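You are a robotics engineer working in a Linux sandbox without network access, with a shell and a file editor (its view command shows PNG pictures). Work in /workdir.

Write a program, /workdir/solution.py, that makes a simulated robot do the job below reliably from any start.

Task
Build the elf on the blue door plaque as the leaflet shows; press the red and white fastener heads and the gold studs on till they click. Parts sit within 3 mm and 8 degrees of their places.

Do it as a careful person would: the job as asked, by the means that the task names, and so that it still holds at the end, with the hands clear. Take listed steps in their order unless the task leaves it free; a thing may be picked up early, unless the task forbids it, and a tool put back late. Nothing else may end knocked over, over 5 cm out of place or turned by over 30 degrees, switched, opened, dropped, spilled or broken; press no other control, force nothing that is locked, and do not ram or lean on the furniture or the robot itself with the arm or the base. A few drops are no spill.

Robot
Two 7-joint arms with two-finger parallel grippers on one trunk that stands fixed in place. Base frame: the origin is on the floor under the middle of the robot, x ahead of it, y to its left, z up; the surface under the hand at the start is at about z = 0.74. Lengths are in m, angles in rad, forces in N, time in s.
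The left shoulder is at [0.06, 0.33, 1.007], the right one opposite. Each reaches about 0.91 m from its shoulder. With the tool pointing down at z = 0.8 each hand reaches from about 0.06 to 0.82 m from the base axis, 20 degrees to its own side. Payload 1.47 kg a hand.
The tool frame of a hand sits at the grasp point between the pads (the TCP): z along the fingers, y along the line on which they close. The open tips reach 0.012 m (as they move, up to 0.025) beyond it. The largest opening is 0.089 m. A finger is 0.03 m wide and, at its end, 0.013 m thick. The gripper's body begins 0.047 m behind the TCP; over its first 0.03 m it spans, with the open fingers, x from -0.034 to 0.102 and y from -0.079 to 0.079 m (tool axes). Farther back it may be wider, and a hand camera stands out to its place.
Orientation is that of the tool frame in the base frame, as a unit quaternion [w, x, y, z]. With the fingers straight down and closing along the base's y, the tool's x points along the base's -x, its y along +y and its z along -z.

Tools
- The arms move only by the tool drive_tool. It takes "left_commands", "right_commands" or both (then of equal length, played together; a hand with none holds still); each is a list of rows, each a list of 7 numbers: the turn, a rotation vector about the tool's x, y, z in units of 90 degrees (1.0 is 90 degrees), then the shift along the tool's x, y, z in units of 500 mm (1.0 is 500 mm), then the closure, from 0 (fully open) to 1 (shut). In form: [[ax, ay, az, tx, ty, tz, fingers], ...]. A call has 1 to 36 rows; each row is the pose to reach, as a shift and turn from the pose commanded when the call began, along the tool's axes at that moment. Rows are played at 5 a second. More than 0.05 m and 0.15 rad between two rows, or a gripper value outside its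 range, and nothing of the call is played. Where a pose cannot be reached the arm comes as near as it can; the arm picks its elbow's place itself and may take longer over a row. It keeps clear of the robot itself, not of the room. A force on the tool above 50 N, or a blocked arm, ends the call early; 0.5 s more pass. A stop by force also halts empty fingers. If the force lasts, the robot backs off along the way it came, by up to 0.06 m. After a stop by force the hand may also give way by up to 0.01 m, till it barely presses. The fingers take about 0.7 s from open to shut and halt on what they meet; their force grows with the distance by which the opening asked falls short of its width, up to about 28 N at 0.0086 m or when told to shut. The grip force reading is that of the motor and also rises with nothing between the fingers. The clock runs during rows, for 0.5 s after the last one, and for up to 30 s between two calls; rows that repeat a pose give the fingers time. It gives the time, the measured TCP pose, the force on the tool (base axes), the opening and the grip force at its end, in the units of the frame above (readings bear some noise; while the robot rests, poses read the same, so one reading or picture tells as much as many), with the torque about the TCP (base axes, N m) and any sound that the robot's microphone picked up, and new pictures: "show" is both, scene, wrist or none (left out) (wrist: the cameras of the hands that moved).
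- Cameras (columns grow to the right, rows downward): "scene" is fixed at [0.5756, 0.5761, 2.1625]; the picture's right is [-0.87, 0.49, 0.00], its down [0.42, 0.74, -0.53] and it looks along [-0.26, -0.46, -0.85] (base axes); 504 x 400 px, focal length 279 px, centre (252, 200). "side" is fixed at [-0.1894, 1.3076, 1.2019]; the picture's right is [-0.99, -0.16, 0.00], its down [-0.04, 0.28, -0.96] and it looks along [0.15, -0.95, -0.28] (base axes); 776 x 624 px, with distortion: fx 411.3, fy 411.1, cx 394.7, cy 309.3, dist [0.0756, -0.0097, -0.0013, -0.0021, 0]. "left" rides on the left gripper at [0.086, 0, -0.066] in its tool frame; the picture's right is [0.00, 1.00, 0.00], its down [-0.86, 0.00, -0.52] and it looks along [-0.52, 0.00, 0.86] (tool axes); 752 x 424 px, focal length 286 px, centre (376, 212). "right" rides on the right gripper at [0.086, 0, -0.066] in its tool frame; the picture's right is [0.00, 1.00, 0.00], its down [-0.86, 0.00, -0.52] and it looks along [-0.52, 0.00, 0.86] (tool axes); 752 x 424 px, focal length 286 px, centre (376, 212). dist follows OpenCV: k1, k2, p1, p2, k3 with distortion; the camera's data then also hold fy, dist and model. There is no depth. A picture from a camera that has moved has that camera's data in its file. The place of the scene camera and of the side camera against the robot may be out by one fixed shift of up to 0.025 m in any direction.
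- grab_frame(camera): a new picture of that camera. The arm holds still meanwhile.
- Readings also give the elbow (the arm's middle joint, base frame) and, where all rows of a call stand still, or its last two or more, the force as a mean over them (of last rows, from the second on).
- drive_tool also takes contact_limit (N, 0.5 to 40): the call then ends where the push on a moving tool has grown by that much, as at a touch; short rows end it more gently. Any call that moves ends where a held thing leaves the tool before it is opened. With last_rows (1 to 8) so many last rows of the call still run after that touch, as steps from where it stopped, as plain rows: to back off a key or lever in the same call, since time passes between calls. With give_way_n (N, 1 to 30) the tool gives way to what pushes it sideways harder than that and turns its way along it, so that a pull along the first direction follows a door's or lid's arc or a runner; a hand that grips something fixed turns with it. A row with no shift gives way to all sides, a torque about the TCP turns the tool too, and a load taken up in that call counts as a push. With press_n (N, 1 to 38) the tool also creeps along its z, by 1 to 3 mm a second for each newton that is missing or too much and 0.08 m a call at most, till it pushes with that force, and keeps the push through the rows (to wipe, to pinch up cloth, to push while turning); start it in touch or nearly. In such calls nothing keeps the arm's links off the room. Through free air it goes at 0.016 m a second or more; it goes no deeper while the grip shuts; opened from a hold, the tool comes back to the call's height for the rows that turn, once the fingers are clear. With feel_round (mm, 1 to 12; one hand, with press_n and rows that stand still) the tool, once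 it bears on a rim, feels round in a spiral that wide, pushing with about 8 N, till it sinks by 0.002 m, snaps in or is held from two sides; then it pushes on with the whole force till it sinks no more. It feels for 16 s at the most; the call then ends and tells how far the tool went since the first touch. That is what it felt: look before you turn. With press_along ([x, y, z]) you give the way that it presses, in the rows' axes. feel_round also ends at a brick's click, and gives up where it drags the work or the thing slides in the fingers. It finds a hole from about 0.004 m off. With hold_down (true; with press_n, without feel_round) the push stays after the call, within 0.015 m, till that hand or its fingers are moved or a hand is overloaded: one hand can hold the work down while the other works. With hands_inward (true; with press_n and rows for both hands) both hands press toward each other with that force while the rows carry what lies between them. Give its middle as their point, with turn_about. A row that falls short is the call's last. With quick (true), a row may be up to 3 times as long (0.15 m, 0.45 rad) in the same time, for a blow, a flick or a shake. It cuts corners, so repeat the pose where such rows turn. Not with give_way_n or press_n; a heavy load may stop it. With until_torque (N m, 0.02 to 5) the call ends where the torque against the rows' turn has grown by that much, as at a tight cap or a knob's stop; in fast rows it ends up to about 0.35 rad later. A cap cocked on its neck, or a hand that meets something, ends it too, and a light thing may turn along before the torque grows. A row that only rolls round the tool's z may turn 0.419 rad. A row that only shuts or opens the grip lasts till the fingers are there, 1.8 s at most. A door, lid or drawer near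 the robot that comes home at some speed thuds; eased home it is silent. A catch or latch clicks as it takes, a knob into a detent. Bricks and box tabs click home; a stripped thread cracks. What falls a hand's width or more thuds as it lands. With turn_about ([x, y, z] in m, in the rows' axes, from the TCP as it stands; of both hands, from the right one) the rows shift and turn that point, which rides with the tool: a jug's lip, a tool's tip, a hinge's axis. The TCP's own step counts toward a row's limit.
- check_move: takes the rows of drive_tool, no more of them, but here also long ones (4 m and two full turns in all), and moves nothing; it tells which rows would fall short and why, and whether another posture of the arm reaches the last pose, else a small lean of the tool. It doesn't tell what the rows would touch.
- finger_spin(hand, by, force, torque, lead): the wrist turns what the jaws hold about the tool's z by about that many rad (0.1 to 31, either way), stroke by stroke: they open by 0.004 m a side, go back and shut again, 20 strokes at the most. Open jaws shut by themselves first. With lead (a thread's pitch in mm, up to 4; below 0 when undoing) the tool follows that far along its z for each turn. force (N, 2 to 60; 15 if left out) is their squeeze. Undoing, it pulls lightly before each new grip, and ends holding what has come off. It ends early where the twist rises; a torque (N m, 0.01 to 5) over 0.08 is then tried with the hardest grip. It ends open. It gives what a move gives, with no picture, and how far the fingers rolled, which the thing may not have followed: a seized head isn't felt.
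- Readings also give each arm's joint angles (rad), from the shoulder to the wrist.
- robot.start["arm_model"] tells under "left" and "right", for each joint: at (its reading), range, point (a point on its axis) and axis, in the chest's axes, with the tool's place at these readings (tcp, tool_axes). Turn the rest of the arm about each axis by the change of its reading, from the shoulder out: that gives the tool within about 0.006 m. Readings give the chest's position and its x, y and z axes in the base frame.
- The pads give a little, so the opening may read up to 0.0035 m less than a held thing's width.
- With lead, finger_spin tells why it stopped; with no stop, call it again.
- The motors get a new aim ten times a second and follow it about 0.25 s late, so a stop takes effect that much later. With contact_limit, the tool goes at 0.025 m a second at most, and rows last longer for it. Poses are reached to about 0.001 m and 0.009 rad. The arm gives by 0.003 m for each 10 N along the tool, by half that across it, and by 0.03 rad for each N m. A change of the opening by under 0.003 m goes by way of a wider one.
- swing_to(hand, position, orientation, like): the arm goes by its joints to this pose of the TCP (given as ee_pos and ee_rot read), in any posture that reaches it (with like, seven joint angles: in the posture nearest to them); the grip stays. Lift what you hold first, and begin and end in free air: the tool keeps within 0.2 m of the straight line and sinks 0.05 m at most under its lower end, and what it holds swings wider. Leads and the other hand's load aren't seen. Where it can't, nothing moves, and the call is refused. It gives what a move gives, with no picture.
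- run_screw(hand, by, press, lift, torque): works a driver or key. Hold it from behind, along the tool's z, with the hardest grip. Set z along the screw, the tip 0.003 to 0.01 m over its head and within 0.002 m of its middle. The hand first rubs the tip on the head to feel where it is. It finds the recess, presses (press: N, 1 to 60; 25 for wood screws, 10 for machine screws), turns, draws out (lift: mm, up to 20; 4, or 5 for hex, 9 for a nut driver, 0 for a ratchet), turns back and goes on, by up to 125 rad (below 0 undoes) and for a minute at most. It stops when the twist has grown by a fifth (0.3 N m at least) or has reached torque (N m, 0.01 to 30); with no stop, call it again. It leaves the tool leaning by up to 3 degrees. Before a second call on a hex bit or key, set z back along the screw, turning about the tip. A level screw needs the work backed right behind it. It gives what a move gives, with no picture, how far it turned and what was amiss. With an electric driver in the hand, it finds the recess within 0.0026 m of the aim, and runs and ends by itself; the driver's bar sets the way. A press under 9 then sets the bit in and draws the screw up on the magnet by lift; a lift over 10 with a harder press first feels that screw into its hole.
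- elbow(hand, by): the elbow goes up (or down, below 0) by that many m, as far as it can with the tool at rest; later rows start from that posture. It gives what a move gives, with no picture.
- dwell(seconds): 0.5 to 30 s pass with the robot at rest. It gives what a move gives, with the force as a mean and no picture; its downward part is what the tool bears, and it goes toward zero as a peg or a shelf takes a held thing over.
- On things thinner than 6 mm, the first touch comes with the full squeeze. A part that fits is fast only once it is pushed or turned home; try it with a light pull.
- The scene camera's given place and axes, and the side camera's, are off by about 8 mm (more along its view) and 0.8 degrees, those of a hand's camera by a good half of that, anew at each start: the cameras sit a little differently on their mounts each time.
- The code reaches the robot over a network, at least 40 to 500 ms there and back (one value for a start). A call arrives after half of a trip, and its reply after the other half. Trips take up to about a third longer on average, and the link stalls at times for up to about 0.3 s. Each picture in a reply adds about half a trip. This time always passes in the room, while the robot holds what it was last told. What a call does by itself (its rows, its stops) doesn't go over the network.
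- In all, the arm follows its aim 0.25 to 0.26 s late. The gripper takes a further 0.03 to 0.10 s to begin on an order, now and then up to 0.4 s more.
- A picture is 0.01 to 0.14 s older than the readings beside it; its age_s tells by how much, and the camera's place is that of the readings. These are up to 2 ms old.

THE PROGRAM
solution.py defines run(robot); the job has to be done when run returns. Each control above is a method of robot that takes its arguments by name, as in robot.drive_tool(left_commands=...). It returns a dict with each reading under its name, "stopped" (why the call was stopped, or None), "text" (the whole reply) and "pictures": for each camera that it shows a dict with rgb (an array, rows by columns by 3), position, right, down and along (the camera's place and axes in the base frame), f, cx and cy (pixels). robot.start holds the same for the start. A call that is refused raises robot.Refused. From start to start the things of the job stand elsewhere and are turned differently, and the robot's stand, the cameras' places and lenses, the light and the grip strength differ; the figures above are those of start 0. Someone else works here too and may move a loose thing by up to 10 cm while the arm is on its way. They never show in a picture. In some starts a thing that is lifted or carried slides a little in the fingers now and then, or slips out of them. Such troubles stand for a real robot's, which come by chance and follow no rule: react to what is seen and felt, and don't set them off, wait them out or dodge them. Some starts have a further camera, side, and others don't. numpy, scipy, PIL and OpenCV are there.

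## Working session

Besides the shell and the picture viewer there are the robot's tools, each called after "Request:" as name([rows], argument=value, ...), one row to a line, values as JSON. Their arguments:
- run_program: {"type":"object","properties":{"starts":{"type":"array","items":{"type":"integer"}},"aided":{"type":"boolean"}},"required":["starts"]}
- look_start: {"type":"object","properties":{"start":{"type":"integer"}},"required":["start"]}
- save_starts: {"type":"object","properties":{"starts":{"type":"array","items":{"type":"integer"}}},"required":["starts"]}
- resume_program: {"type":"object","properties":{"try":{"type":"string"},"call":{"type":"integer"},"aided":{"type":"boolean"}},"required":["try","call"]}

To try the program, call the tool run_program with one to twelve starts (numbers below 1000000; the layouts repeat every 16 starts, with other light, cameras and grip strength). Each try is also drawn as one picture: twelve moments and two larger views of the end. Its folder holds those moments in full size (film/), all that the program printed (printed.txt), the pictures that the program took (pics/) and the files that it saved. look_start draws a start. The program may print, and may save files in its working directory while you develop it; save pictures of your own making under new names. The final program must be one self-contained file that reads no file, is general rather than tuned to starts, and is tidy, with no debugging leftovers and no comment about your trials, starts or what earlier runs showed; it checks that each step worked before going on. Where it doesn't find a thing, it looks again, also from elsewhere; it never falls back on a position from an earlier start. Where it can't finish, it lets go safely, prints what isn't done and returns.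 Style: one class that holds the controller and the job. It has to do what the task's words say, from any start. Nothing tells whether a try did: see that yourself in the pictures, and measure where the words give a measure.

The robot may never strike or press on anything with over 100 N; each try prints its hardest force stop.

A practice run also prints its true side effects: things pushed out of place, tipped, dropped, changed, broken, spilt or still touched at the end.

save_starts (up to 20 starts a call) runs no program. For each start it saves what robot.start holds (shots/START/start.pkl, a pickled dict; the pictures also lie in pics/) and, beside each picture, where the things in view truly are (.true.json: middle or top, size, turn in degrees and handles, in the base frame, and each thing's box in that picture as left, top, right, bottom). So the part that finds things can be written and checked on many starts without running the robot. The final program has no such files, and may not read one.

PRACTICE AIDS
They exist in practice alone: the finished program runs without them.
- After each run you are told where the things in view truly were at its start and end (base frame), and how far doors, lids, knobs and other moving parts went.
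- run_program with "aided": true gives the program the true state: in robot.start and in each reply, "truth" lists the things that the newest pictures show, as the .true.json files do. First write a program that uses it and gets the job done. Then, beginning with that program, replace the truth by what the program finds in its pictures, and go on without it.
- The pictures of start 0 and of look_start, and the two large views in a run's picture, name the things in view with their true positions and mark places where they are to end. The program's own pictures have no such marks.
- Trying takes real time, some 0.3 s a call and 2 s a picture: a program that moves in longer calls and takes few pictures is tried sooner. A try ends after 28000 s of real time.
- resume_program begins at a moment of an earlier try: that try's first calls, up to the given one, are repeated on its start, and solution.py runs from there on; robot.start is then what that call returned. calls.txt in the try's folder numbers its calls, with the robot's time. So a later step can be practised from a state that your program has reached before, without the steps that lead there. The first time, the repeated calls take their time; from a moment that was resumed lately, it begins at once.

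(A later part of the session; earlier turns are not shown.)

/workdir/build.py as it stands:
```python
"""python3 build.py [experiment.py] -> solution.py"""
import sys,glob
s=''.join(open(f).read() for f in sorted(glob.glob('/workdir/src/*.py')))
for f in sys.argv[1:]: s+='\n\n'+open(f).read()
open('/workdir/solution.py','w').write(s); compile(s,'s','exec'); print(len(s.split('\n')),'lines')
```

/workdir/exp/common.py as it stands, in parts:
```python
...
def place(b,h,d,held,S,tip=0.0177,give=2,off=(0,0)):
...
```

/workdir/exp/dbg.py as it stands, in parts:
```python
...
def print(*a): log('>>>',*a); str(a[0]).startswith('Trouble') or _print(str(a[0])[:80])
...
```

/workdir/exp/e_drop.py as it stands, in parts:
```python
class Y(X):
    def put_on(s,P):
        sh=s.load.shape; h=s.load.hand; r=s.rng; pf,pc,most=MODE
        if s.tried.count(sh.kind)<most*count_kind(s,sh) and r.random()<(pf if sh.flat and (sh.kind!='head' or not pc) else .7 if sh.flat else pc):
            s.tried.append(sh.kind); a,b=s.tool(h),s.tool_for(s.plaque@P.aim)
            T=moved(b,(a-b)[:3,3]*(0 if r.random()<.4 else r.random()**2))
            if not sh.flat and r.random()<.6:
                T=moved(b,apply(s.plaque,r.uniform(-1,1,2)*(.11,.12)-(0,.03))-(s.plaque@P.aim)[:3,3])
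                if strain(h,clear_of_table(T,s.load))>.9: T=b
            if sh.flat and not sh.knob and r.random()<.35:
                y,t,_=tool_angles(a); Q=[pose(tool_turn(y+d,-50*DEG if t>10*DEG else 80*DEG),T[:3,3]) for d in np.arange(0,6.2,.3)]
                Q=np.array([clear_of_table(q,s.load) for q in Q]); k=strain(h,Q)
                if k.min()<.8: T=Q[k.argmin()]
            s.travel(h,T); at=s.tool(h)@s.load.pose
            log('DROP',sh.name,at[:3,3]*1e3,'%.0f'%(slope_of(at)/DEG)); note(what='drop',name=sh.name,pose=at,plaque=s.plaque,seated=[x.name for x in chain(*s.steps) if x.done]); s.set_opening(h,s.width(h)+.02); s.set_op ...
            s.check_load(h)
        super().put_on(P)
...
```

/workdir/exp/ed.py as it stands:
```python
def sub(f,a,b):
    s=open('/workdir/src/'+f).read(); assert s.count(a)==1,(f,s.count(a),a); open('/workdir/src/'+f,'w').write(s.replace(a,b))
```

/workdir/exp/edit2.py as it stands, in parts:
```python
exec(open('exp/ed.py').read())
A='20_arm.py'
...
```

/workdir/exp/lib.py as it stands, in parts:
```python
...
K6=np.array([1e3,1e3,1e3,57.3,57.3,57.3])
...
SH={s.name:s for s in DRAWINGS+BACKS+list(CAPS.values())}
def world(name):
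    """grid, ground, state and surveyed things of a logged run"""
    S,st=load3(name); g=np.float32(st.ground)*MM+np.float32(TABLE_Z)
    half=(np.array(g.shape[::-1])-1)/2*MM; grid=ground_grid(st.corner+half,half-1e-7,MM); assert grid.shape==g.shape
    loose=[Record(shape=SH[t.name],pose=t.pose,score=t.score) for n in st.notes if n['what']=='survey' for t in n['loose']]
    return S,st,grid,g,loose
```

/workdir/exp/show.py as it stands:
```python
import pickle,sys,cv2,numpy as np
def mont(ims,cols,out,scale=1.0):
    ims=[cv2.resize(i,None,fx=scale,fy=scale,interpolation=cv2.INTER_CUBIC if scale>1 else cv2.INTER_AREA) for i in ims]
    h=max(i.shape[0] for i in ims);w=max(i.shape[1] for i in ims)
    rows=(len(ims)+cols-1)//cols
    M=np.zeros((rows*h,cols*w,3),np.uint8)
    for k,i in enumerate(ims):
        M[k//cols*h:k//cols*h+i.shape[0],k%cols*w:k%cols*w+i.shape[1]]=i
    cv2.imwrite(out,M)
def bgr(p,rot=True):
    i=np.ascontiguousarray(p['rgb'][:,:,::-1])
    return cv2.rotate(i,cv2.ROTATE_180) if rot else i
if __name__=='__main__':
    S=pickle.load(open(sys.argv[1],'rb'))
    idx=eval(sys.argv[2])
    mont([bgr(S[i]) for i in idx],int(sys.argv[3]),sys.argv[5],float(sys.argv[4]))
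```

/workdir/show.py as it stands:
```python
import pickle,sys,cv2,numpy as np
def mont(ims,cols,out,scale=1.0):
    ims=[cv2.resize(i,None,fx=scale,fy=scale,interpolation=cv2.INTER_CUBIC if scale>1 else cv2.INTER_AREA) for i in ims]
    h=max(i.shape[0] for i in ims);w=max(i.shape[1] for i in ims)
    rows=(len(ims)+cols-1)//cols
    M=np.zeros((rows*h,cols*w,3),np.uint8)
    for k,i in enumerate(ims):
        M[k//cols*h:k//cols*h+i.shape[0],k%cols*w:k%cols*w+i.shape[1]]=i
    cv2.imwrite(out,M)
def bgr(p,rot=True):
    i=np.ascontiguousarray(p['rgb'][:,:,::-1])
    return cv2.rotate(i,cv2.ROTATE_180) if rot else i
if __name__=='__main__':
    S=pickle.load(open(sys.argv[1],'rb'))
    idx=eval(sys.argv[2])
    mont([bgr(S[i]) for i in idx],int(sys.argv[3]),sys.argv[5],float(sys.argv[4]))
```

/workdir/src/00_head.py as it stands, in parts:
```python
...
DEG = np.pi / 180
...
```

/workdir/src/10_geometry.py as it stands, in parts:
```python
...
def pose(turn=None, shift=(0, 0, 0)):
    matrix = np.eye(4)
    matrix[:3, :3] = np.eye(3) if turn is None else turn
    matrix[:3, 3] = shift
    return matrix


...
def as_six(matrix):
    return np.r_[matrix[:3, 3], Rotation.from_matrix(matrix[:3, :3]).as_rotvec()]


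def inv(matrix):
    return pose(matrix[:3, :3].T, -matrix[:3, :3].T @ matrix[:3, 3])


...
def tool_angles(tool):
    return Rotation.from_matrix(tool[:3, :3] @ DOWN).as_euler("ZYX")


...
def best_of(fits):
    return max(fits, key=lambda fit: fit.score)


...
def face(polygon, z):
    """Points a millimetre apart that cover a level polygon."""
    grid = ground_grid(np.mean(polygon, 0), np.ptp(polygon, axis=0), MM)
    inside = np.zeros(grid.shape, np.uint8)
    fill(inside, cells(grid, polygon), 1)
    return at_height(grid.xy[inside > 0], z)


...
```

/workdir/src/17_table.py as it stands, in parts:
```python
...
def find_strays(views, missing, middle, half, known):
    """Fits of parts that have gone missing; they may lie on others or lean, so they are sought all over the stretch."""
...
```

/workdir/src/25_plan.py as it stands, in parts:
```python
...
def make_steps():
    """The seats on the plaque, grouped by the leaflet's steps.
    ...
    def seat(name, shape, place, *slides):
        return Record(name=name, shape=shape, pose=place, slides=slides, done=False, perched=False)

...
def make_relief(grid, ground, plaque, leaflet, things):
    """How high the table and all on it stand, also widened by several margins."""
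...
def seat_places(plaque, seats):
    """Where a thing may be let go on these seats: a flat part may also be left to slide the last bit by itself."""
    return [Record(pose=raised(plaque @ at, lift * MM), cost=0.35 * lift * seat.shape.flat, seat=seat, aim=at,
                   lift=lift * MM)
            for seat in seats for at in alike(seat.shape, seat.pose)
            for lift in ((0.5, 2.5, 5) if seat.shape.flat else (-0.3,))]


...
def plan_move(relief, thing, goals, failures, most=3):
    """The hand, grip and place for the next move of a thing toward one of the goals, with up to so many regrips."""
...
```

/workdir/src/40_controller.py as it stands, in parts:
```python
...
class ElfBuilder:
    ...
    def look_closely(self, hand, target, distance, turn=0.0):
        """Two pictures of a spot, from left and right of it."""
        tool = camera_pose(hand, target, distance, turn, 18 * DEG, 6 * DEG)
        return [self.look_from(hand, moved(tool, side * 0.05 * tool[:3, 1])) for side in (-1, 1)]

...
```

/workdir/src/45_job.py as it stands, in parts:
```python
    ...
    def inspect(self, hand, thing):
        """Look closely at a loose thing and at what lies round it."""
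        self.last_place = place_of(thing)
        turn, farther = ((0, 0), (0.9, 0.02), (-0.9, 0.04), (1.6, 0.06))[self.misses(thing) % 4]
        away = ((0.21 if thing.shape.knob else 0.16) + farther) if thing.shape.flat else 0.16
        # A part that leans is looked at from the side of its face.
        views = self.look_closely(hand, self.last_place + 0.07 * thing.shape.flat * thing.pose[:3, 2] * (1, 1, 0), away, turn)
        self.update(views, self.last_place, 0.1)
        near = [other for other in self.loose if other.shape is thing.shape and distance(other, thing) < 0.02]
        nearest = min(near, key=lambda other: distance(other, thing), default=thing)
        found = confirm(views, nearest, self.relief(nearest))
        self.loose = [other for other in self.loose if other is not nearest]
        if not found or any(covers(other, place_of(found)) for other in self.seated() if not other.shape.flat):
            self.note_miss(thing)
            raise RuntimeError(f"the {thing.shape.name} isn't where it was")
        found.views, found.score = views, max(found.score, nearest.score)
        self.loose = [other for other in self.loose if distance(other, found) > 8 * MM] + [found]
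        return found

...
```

```bash
cd /workdir; cat > exp/t2.py <<'E'
exec(open('exp/lib.py').read())
for run,P,i in(('026_start135',(.591,-.1,.7727),45),('026_start138',(.613,.088,.7727),104)):
    S,st,grid,g,loose=world(run); sh=SH['thigh']; P=np.array(P); V=[S[i],S[i+1]]
    d=[n for n in st.notes if n['what']=='drop'][-1]
    seats=list(chain(*make_steps())); done=[Record(shape=x.shape,pose=st.plaque@x.pose) for x in seats if x.name in d['seated']]
    f=best_of(find_strays(V,[Record(shape=sh)],P,.1,done)); print(d['name'],d['seated'],as_six(inv(st.plaque)@f.pose)*K6, (inv(st.plaque)@d['pose'])[:3,3]*1e3)
    rel=make_relief(grid,g,st.plaque,st.leaflet,done)
    own=[x for x in seats if x.shape is sh and x.name not in d['seated']]
    m=plan_move(rel,f,seat_places(st.plaque,own),[],3)
    print(m.hand,m.cost,m.width,m.overlap,tool_angles(m.source@m.grip)/DEG,m.place.seat and m.place.seat.name,tool_angles(m.place.pose@m.grip)/DEG)
E
./py exp/t2.py; python3 build.py; python3 exp/lint.py
```

```text
thigh ['left thigh', 'right sleeve'] [ 32.64 -64.82  18.86  39.19  52.5   95.61] [ 27.64 -65.88  39.45]
right 1.2911167373087031 0.06378749730729472 0.0044 [105.05 -27.25   0.43] right thigh [-74.31  30.     0.  ]
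sleeve ['left thigh'] [ 33.42 -61.19  17.6   39.7   53.56  96.38] [-49.78  19.58  41.54]
right 1.2750192820739046 0.06378749730729472 0.0044 [109.19 -28.09   0.04] right thigh [-71.38  30.     0.  ]
2284 lines
/src/45_job.py 93 126 views = self.look_closely(hand, self.last_place + 0.07 * thing.shape.flat * thing.pose[:3, 2] * (1, 1, 0), away, turn)
unused def __init__
undefined set()
unread fields {None}
defaults [('pose', ['turn', 'shift']), ('tool_turn', ['roll']), ('circle', ['count']), ('along_outline', ['shift']), ('plaque_from_flakes', ['guess']), ('fit_print', ['spread']), ('cap_tones', ['rings']), ('covers', ['margin']), ('sees', ['steepness']), ('confirm', ['relief']), ('clear_of_table', ['load']), ('parking', ['tilt']), ('camera_pose', ['off']), ('plan_move', ['most']), ('cover', ['floor']), ('drive', ['opening']), ('head_for', ['opening']), ('travel', ['opening']), ('look_at', ['turn', 'tilt']), ('look_closely', ['turn']), ('relief', ['without']), ('note_miss', ['tool']), ('look_round', ['turn']), ('plan', ['most'])]
```

```bash
cd /workdir; cat > exp/edit1.py <<'E'
exec(open('exp/ed.py').read())
sub('45_job.py','''        # A part that leans is looked at from the side of its face.
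        views = self.look_closely(hand, self.last_place + 0.07 * thing.shape.flat * thing.pose[:3, 2] * (1, 1, 0), away, turn)
''','''        # A part that leans is looked at from the side of its face.
        aside = 0.07 * thing.shape.flat * thing.pose[:3, 2] * (1, 1, 0)
        views = self.look_closely(hand, self.last_place + aside, away, turn)
''')
E
python3 exp/edit1.py; python3 build.py; python3 exp/lint.py | head -3
sed -e 's/(0 if r.random()<.4 else r.random()\*\*2))/0+np.r_[r.normal(0,1.5,2)*MM,0])/' -e 's/not sh.knob and r.random()<.35/False/' -e 's/(pf if sh.flat and (sh.kind!=.head. or not pc) else .7 if sh.flat else pc)/(0 if sh.knob else pf)/' exp/e_drop.py > exp/e_lean.py; diff exp/e_drop.py exp/e_lean.py; echo 'MODE=(.8,0,1); LIMIT[0]=1400' > exp/m_lean.py
python3 build.py exp/dbg.py exp/e_lean.py exp/m_lean.py; df -h /workdir | tail -1
```

```text
2285 lines
unused def __init__
undefined set()
unread fields {None}
4c4
<         if s.tried.count(sh.kind)<most*count_kind(s,sh) and r.random()<(pf if sh.flat and (sh.kind!='head' or not pc) else .7 if sh.flat else pc):
---
>         if s.tried.count(sh.kind)<most*count_kind(s,sh) and r.random()<(0 if sh.knob else pf):
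6c6
<             T=moved(b,(a-b)[:3,3]*(0 if r.random()<.4 else r.random()**2))
---
>             T=moved(b,(a-b)[:3,3]*0+np.r_[r.normal(0,1.5,2)*MM,0])
10c10
<             if sh.flat and not sh.knob and r.random()<.35:
---
>             if sh.flat and False:
2414 lines
/dev/vda        252G  4.8G   77G   6% /
```

Request:
run_program(starts=[135,137,138,142,118,129,132,141], aided=true)

```text
start 135: the program ran to its end; ended at 1068 s after 455 calls; force stops 0; side effects: none; picture: runs/027_start135/film.png
truly, at the start (base frame, m): door plaque middle [0.658, -0.07, 0.756], turned -91.0 degrees; elf hand middle [0.609, -0.272, 0.756], turned -126.0 degrees; elf boot middle [0.735, -0.502, 0.749], turned 94.0 degrees; elf hand middle [0.508, 0.414, 0.743], turned 88.0 degrees; elf boot middle [0.691, 0.165, 0.757], turned -87.0 degrees; elf sleeve middle [0.501, -0.39, 0.749], turned -88.0 degrees; elf sleeve middle [0.834, 0.198, 0.749], turned 113.0 degrees; elf thigh middle [0.673, 0.264, 0.749], turned -137.0 degrees; elf thigh middle [0.6, 0.325, 0.755], turned -165.0 degrees; elf tunic middle [0.795, -0.359, 0.758], turned -105.0 degrees; elf head middle [0.815, 0.352, 0.76], turned -53.0 degrees; fastener head middle [0.599, -0.374, 0.751], turned -2.0 degrees; fastener head middle [0.546, -0.56, 0.745], turned 63.0 degrees; fastener head middle [0.62, -0.549, 0.745], turned 177.0 degrees; fastener head middle [0.498, -0.545, 0.745], turned 164.0 degrees; fastener head middle [0.654, -0.552, 0.745], turned 59.0 degrees
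truly, at the end (base frame, m): door plaque middle [0.658, -0.07, 0.756], turned -91.0 degrees; elf hand middle [0.609, -0.272, 0.756], turned -126.0 degrees; elf boot middle [0.735, -0.502, 0.749], turned 94.0 degrees; elf hand middle [0.508, 0.414, 0.743], turned 88.0 degrees; elf boot middle [0.691, 0.165, 0.757], turned -87.0 degrees; elf sleeve middle [0.651, -0.111, 0.757], turned -106.0 degrees; elf sleeve middle [0.677, -0.12, 0.76], turned 70.0 degrees; elf thigh middle [0.591, -0.042, 0.757], turned -16.0 degrees; elf thigh middle [0.591, -0.097, 0.757], turned 15.0 degrees; elf tunic middle [0.795, -0.359, 0.758], turned -105.0 degrees; elf head middle [0.815, 0.352, 0.76], turned -53.0 degrees; fastener head middle [0.599, -0.374, 0.751], turned -2.0 degrees; fastener head middle [0.546, -0.56, 0.745], turned 63.0 degrees; fastener head middle [0.62, -0.549, 0.745], turned 177.0 degrees; fastener head middle [0.654, -0.552, 0.745], turned 59.0 degrees; fastener head middle [0.503, -0.234, 0.751], turned -121.0 degrees
gave up

start 137: the program ran to its end; ended at 1112 s after 504 calls; force stops 0; side effects: none; picture: runs/027_start137/film.png
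truly, at the start (base frame, m): door plaque middle [0.562, 0.127, 0.756], turned -89.0 degrees; elf hand middle [0.759, -0.146, 0.743], turned -16.0 degrees; elf boot middle [0.472, -0.25, 0.749], turned -172.0 degrees; elf hand middle [0.511, 0.523, 0.758], turned -155.0 degrees; elf boot middle [0.609, 0.363, 0.749], turned -145.0 degrees; elf sleeve middle [0.48, -0.347, 0.743], turned 124.0 degrees; elf sleeve middle [0.724, 0.374, 0.746], turned 118.0 degrees; elf thigh middle [0.418, 0.363, 0.755], turned -116.0 degrees; elf thigh middle [0.381, 0.466, 0.748], turned 8.0 degrees; elf tunic middle [0.6, -0.097, 0.763], turned -30.0 degrees; elf head middle [0.683, 0.595, 0.756], turned 105.0 degrees; fastener head middle [0.374, -0.253, 0.745], turned 40.0 degrees; fastener head middle [0.522, -0.144, 0.751], turned 47.0 degrees; fastener head middle [0.384, -0.339, 0.745], turned 155.0 degrees; fastener head middle [0.603, -0.307, 0.751], turned 146.0 degrees; fastener head middle [0.358, 0.029, 0.745], turned -10.0 degrees
truly, at the end (base frame, m): door plaque middle [0.563, 0.128, 0.756], turned -89.0 degrees; elf hand middle [0.55, 0.044, 0.762], turned -89.0 degrees; elf boot middle [0.446, 0.08, 0.762], turned -89.0 degrees; elf hand middle [0.546, 0.21, 0.762], turned -88.0 degrees; elf boot middle [0.444, 0.17, 0.762], turned -89.0 degrees; elf sleeve middle [0.584, 0.079, 0.757], turned 72.0 degrees; elf sleeve middle [0.582, 0.177, 0.757], turned 110.0 degrees; elf thigh middle [0.497, 0.098, 0.757], turned -162.0 degrees; elf thigh middle [0.495, 0.154, 0.757], turned -15.0 degrees; elf tunic middle [0.551, 0.128, 0.767], turned -88.0 degrees; elf head middle [0.655, 0.138, 0.774], turned -88.0 degrees; fastener head middle [0.374, -0.253, 0.745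], turned 40.0 degrees; fastener head middle [0.522, -0.144, 0.751], turned 47.0 degrees; fastener head middle [0.384, -0.339, 0.745], turned 155.0 degrees; fastener head middle [0.603, -0.307, 0.751], turned 146.0 degrees; fastener head middle [0.358, 0.029, 0.745], turned -10.0 degrees
Not done: red fastener head at the right shoulder, red fastener head at the left

start 138: the program ran to its end; ended at 1053 s after 518 calls; force stops 0; side effects: none; picture: runs/027_start138/film.png
truly, at the start (base frame, m): door plaque middle [0.674, 0.122, 0.756], turned -88.0 degrees; elf hand middle [0.531, -0.227, 0.749], turned -69.0 degrees; elf boot middle [0.749, -0.299, 0.749], turned 69.0 degrees; elf hand middle [0.527, 0.386, 0.758], turned -106.0 degrees; elf boot middle [0.679, 0.359, 0.756], turned -102.0 degrees; elf sleeve middle [0.541, -0.387, 0.743], turned -169.0 degrees; elf sleeve middle [0.852, 0.426, 0.743], turned 116.0 degrees; elf thigh middle [0.619, 0.582, 0.746], turned -10.0 degrees; elf thigh middle [0.488, 0.569, 0.748], turned 76.0 degrees; elf tunic middle [0.766, -0.135, 0.763], turned -180.0 degrees; elf head middle [0.76, 0.551, 0.758], turned -173.0 degrees; fastener head middle [0.499, -0.046, 0.751], turned 127.0 degrees; fastener head middle [0.652, -0.197, 0.751], turned -100.0 degrees; fastener head middle [0.577, -0.081, 0.751], turned -45.0 degrees; fastener head middle [0.602, -0.191, 0.751], turned 30.0 degrees; fastener head middle [0.638, -0.287, 0.751], turned -2.0 degrees
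truly, at the end (base frame, m): door plaque middle [0.674, 0.122, 0.756], turned -88.0 degrees; elf hand middle [0.662, 0.039, 0.762], turned -88.0 degrees; elf boot middle [0.558, 0.073, 0.762], turned -88.0 degrees; elf hand middle [0.656, 0.204, 0.762], turned -88.0 degrees; elf boot middle [0.555, 0.163, 0.762], turned -88.0 degrees; elf sleeve middle [0.696, 0.074, 0.757], turned 72.0 degrees; elf sleeve middle [0.692, 0.172, 0.757], turned 112.0 degrees; elf thigh middle [0.606, 0.147, 0.757], turned -13.0 degrees; elf thigh middle [0.608, 0.093, 0.757], turned 18.0 degrees; elf tunic middle [0.663, 0.122, 0.767], turned -88.0 degrees; elf head middle [0.766, 0.134, 0.774], turned -88.0 degrees; fastener head middle [0.499, -0.046, 0.751], turned 127.0 degrees; fastener head middle [0.652, -0.197, 0.751], turned -100.0 degrees; fastener head middle [0.577, -0.081, 0.751], turned -45.0 degrees; fastener head middle [0.602, -0.191, 0.751], turned 30.0 degrees; fastener head middle [0.638, -0.287, 0.751], turned -2.0 degrees
Not done: red fastener head at the right shoulder, red fastener head at the left

start 142: the program ran to its end; ended at 1147 s after 534 calls; force stops 0; side effects: none; picture: runs/027_start142/film.png
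truly, at the start (base frame, m): door plaque middle [0.559, -0.032, 0.756], turned -88.0 degrees; elf hand middle [0.429, -0.253, 0.749], turned -91.0 degrees; elf boot middle [0.69, -0.481, 0.747], turned -7.0 degrees; elf hand middle [0.523, 0.352, 0.758], turned -145.0 degrees; elf boot middle [0.588, 0.205, 0.758], turned -5.0 degrees; elf sleeve middle [0.443, -0.508, 0.743], turned 96.0 degrees; elf sleeve middle [0.771, 0.26, 0.743], turned 160.0 degrees; elf thigh middle [0.414, 0.159, 0.748], turned -43.0 degrees; elf thigh middle [0.41, 0.333, 0.749], turned -55.0 degrees; elf tunic middle [0.553, -0.322, 0.761], turned -9.0 degrees; elf head middle [0.661, 0.418, 0.76], turned 13.0 degrees; fastener head middle [0.429, -0.413, 0.751], turned 48.0 degrees; fastener head middle [0.377, -0.516, 0.745], turned -24.0 degrees; fastener head middle [0.431, -0.337, 0.751], turned 39.0 degrees; fastener head middle [0.426, -0.372, 0.751], turned 162.0 degrees; fastener head middle [0.497, -0.262, 0.751], turned 19.0 degrees
truly, at the end (base frame, m): door plaque middle [0.558, -0.033, 0.756], turned -88.0 degrees; elf hand middle [0.546, -0.116, 0.762], turned -88.0 degrees; elf boot middle [0.441, -0.082, 0.762], turned -88.0 degrees; elf hand middle [0.541, 0.049, 0.762], turned -88.0 degrees; elf boot middle [0.439, 0.009, 0.762], turned -88.0 degrees; elf sleeve middle [0.576, 0.017, 0.757], turned 111.0 degrees; elf sleeve middle [0.58, -0.082, 0.757], turned 72.0 degrees; elf thigh middle [0.491, -0.008, 0.757], turned -14.0 degrees; elf thigh middle [0.492, -0.063, 0.757], turned 17.0 degrees; elf tunic middle [0.546, -0.033, 0.767], turned -88.0 degrees; elf head middle [0.649, -0.022, 0.774], turned -88.0 degrees; fastener head middle [0.429, -0.413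, 0.751], turned 48.0 degrees; fastener head middle [0.377, -0.516, 0.745], turned -24.0 degrees; fastener head middle [0.431, -0.337, 0.751], turned 39.0 degrees; fastener head middle [0.426, -0.372, 0.751], turned 162.0 degrees; fastener head middle [0.497, -0.262, 0.751], turned 19.0 degrees
Not done: red fastener head at the right shoulder, red fastener head at the left

start 118: the program ran to its end; ended at 1408 s after 600 calls; force stops 0; side effects: none; picture: runs/027_start118/film.png
truly, at the start (base frame, m): door plaque middle [0.59, 0.04, 0.756], turned 88.0 degrees; elf hand middle [0.519, -0.263, 0.749], turned -108.0 degrees; elf boot middle [0.719, -0.387, 0.756], turned 159.0 degrees; elf hand middle [0.606, 0.485, 0.747], turned -35.0 degrees; elf boot middle [0.645, 0.253, 0.758], turned -53.0 degrees; elf sleeve middle [0.5, -0.17, 0.749], turned -3.0 degrees; elf sleeve middle [0.613, 0.377, 0.758], turned 126.0 degrees; elf thigh middle [0.554, 0.378, 0.754], turned 88.0 degrees; elf thigh middle [0.418, 0.333, 0.743], turned 89.0 degrees; elf tunic middle [0.758, -0.242, 0.757], turned 71.0 degrees; elf head middle [0.843, 0.4, 0.756], turned 170.0 degrees; fastener head middle [0.747, -0.301, 0.751], turned -81.0 degrees; fastener head middle [0.611, -0.456, 0.745], turned -127.0 degrees; fastener head middle [0.462, -0.287, 0.751], turned -22.0 degrees; fastener head middle [0.65, -0.359, 0.751], turned 20.0 degrees; fastener head middle [0.422, -0.46, 0.745], turned 164.0 degrees
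truly, at the end (base frame, m): door plaque middle [0.59, 0.04, 0.756], turned 88.0 degrees; elf hand middle [0.519, -0.263, 0.749], turned -108.0 degrees; elf boot middle [0.709, 0.082, 0.762], turned 88.0 degrees; elf hand middle [0.607, -0.045, 0.767], turned 87.0 degrees; elf boot middle [0.706, -0.009, 0.762], turned 89.0 degrees; elf sleeve middle [0.569, -0.009, 0.757], turned -72.0 degrees; elf sleeve middle [0.572, 0.09, 0.757], turned -111.0 degrees; elf thigh middle [0.656, 0.01, 0.757], turned -17.0 degrees; elf thigh middle [0.657, 0.066, 0.757], turned -165.0 degrees; elf tunic middle [0.601, 0.039, 0.767], turned 88.0 degrees; elf head middle [0.843, 0.4, 0.756], turned 170.0 degrees; fastener head middle [0.747, -0.301, 0.751], turned -81.0 degrees; fastener head middle [0.611, -0.456, 0.745], turned -127.0 degrees; fastener head middle [0.462, -0.287, 0.751], turned -22.0 degrees; fastener head middle [0.65, -0.359, 0.751], turned 20.0 degrees; fastener head middle [0.457, -0.118, 0.745], turned 51.0 degrees
gave up

start 129: the program ran to its end; ended at 995 s after 495 calls; force stops 0; side effects: none; picture: runs/027_start129/film.png
truly, at the start (base frame, m): door plaque middle [0.602, 0.075, 0.756], turned -90.0 degrees; elf hand middle [0.61, -0.401, 0.743], turned -98.0 degrees; elf boot middle [0.72, -0.32, 0.757], turned 80.0 degrees; elf hand middle [0.561, 0.454, 0.758], turned -143.0 degrees; elf boot middle [0.612, 0.277, 0.749], turned -66.0 degrees; elf sleeve middle [0.474, -0.239, 0.749], turned -131.0 degrees; elf sleeve middle [0.456, 0.359, 0.749], turned 55.0 degrees; elf thigh middle [0.456, 0.259, 0.748], turned 47.0 degrees; elf thigh middle [0.476, 0.562, 0.743], turned 112.0 degrees; elf tunic middle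 [0.643, -0.146, 0.761], turned 174.0 degrees; elf head middle [0.724, 0.434, 0.762], turned 127.0 degrees; fastener head middle [0.534, -0.34, 0.751], turned -139.0 degrees; fastener head middle [0.75, -0.073, 0.745], turned 177.0 degrees; fastener head middle [0.811, -0.222, 0.745], turned 136.0 degrees; fastener head middle [0.548, -0.22, 0.751], turned -133.0 degrees; fastener head middle [0.409, -0.137, 0.745], turned 61.0 degrees
truly, at the end (base frame, m): door plaque middle [0.601, 0.075, 0.756], turned -90.0 degrees; elf hand middle [0.586, -0.007, 0.762], turned -90.0 degrees; elf boot middle [0.484, 0.029, 0.762], turned -90.0 degrees; elf hand middle [0.585, 0.158, 0.762], turned -90.0 degrees; elf boot middle [0.483, 0.119, 0.762], turned -89.0 degrees; elf sleeve middle [0.62, 0.125, 0.757], turned -70.0 degrees; elf sleeve middle [0.621, 0.026, 0.757], turned -109.0 degrees; elf thigh middle [0.534, 0.047, 0.757], turned -163.0 degrees; elf thigh middle [0.534, 0.103, 0.757], turned 165.0 degrees; elf tunic middle [0.589, 0.075, 0.767], turned -90.0 degrees; elf head middle [0.692, 0.084, 0.774], turned -89.0 degrees; fastener head middle [0.534, -0.34, 0.751], turned -139.0 degrees; fastener head middle [0.75, -0.073, 0.745], turned 177.0 degrees; fastener head middle [0.548, -0.22, 0.751], turned -133.0 degrees; fastener head middle [0.409, -0.137, 0.745], turned 61.0 degrees; fastener head middle [0.738, -0.179, 0.751], turned -144.0 degrees
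Not done: red fastener head at the right shoulder, red fastener head at the left

start 132: the program ran to its end; ended at 1381 s after 558 calls; force stops 0; side effects: none; picture: runs/027_start132/film.png
truly, at the start (base frame, m): door plaque middle [0.654, 0.035, 0.756], turned -88.0 degrees; elf hand middle [0.525, -0.341, 0.749], turned 68.0 degrees; elf boot middle [0.768, -0.437, 0.747], turned -30.0 degrees; elf hand middle [0.605, 0.52, 0.746], turned 178.0 degrees; elf boot middle [0.654, 0.28, 0.758], turned -68.0 degrees; elf sleeve middle [0.637, -0.396, 0.754], turned -28.0 degrees; elf sleeve middle [0.761, 0.259, 0.754], turned -62.0 degrees; elf thigh middle [0.53, 0.3, 0.758], turned 102.0 degrees; elf thigh middle [0.499, 0.395, 0.751], turned 172.0 degrees; elf tunic middle [0.725, -0.227, 0.763], turned -103.0 degrees; elf head middle [0.811, 0.373, 0.758], turned 91.0 degrees; fastener head middle [0.587, -0.467, 0.745], turned -124.0 degrees; fastener head middle [0.655, -0.256, 0.751], turned 112.0 degrees; fastener head middle [0.587, -0.264, 0.751], turned -84.0 degrees; fastener head middle [0.646, -0.463, 0.745], turned 65.0 degrees; fastener head middle [0.851, -0.143, 0.745], turned -141.0 degrees
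truly, at the end (base frame, m): door plaque middle [0.655, 0.035, 0.756], turned -88.0 degrees; elf hand middle [0.642, -0.048, 0.762], turned -88.0 degrees; elf boot middle [0.539, -0.014, 0.762], turned -89.0 degrees; elf hand middle [0.637, 0.117, 0.762], turned -88.0 degrees; elf boot middle [0.536, 0.076, 0.762], turned -88.0 degrees; elf sleeve middle [0.676, -0.013, 0.757], turned 72.0 degrees; elf sleeve middle [0.673, 0.085, 0.757], turned -68.0 degrees; elf thigh middle [0.59, 0.006, 0.757], turned -162.0 degrees; elf thigh middle [0.588, 0.06, 0.757], turned 166.0 degrees; elf tunic middle [0.643, 0.035, 0.767], turned -88.0 degrees; elf head middle [0.746, 0.047, 0.774], turned -87.0 degrees; fastener head middle [0.587, -0.467, 0.745], turned -124.0 degrees; fastener head middle [0.655, -0.256, 0.751], turned 112.0 degrees; fastener head middle [0.587, -0.264, 0.751], turned -84.0 degrees; fastener head middle [0.608, -0.193, 0.751], turned -11.0 degrees; fastener head middle [0.523, -0.414, 0.751], turned 21.0 degrees
Not done: red fastener head at the right shoulder, red fastener head at the left

start 141: the program ran to its end; ended at 1422 s after 576 calls; force stops 0; side effects: none; picture: runs/027_start141/film.png
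truly, at the start (base frame, m): door plaque middle [0.614, 0.027, 0.756], turned -90.0 degrees; elf hand middle [0.499, -0.298, 0.749], turned 146.0 degrees; elf boot middle [0.441, -0.44, 0.747], turned -32.0 degrees; elf hand middle [0.543, 0.288, 0.749], turned 158.0 degrees; elf boot middle [0.452, 0.433, 0.751], turned -12.0 degrees; elf sleeve middle [0.534, -0.174, 0.749], turned -146.0 degrees; elf sleeve middle [0.547, 0.482, 0.747], turned 139.0 degrees; elf thigh middle [0.769, 0.226, 0.749], turned -3.0 degrees; elf thigh middle [0.434, 0.29, 0.746], turned 86.0 degrees; elf tunic middle [0.773, -0.37, 0.756], turned -97.0 degrees; elf head middle [0.728, 0.464, 0.758], turned 132.0 degrees; fastener head middle [0.59, -0.373, 0.751], turned 80.0 degrees; fastener head middle [0.411, -0.252, 0.745], turned 49.0 degrees; fastener head middle [0.559, -0.123, 0.745], turned -117.0 degrees; fastener head middle [0.715, -0.178, 0.751], turned -170.0 degrees; fastener head middle [0.591, -0.267, 0.751], turned 167.0 degrees
truly, at the end (base frame, m): door plaque middle [0.613, 0.027, 0.756], turned -90.0 degrees; elf hand middle [0.598, -0.056, 0.762], turned -89.0 degrees; elf boot middle [0.495, -0.019, 0.762], turned -89.0 degrees; elf hand middle [0.597, 0.11, 0.762], turned -90.0 degrees; elf boot middle [0.451, 0.43, 0.751], turned -10.0 degrees; elf sleeve middle [0.632, 0.077, 0.757], turned 110.0 degrees; elf thigh middle [0.546, -0.001, 0.757], turned 17.0 degrees; elf thigh middle [0.546, 0.054, 0.757], turned -16.0 degrees; elf tunic middle [0.601, 0.027, 0.767], turned -90.0 degrees; elf head middle [0.728, 0.464, 0.758], turned 132.0 degrees; fastener head middle [0.59, -0.373, 0.751], turned 80.0 degrees; fastener head middle [0.411, -0.252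, 0.745], turned 49.0 degrees; fastener head middle [0.559, -0.123, 0.745], turned -117.0 degrees; fastener head middle [0.591, -0.267, 0.751], turned 167.0 degrees; fastener head middle [0.404, -0.114, 0.745], turned -157.0 degrees; fastener head middle [0.479, -0.206, 0.751], turned 8.0 degrees
gave up
```

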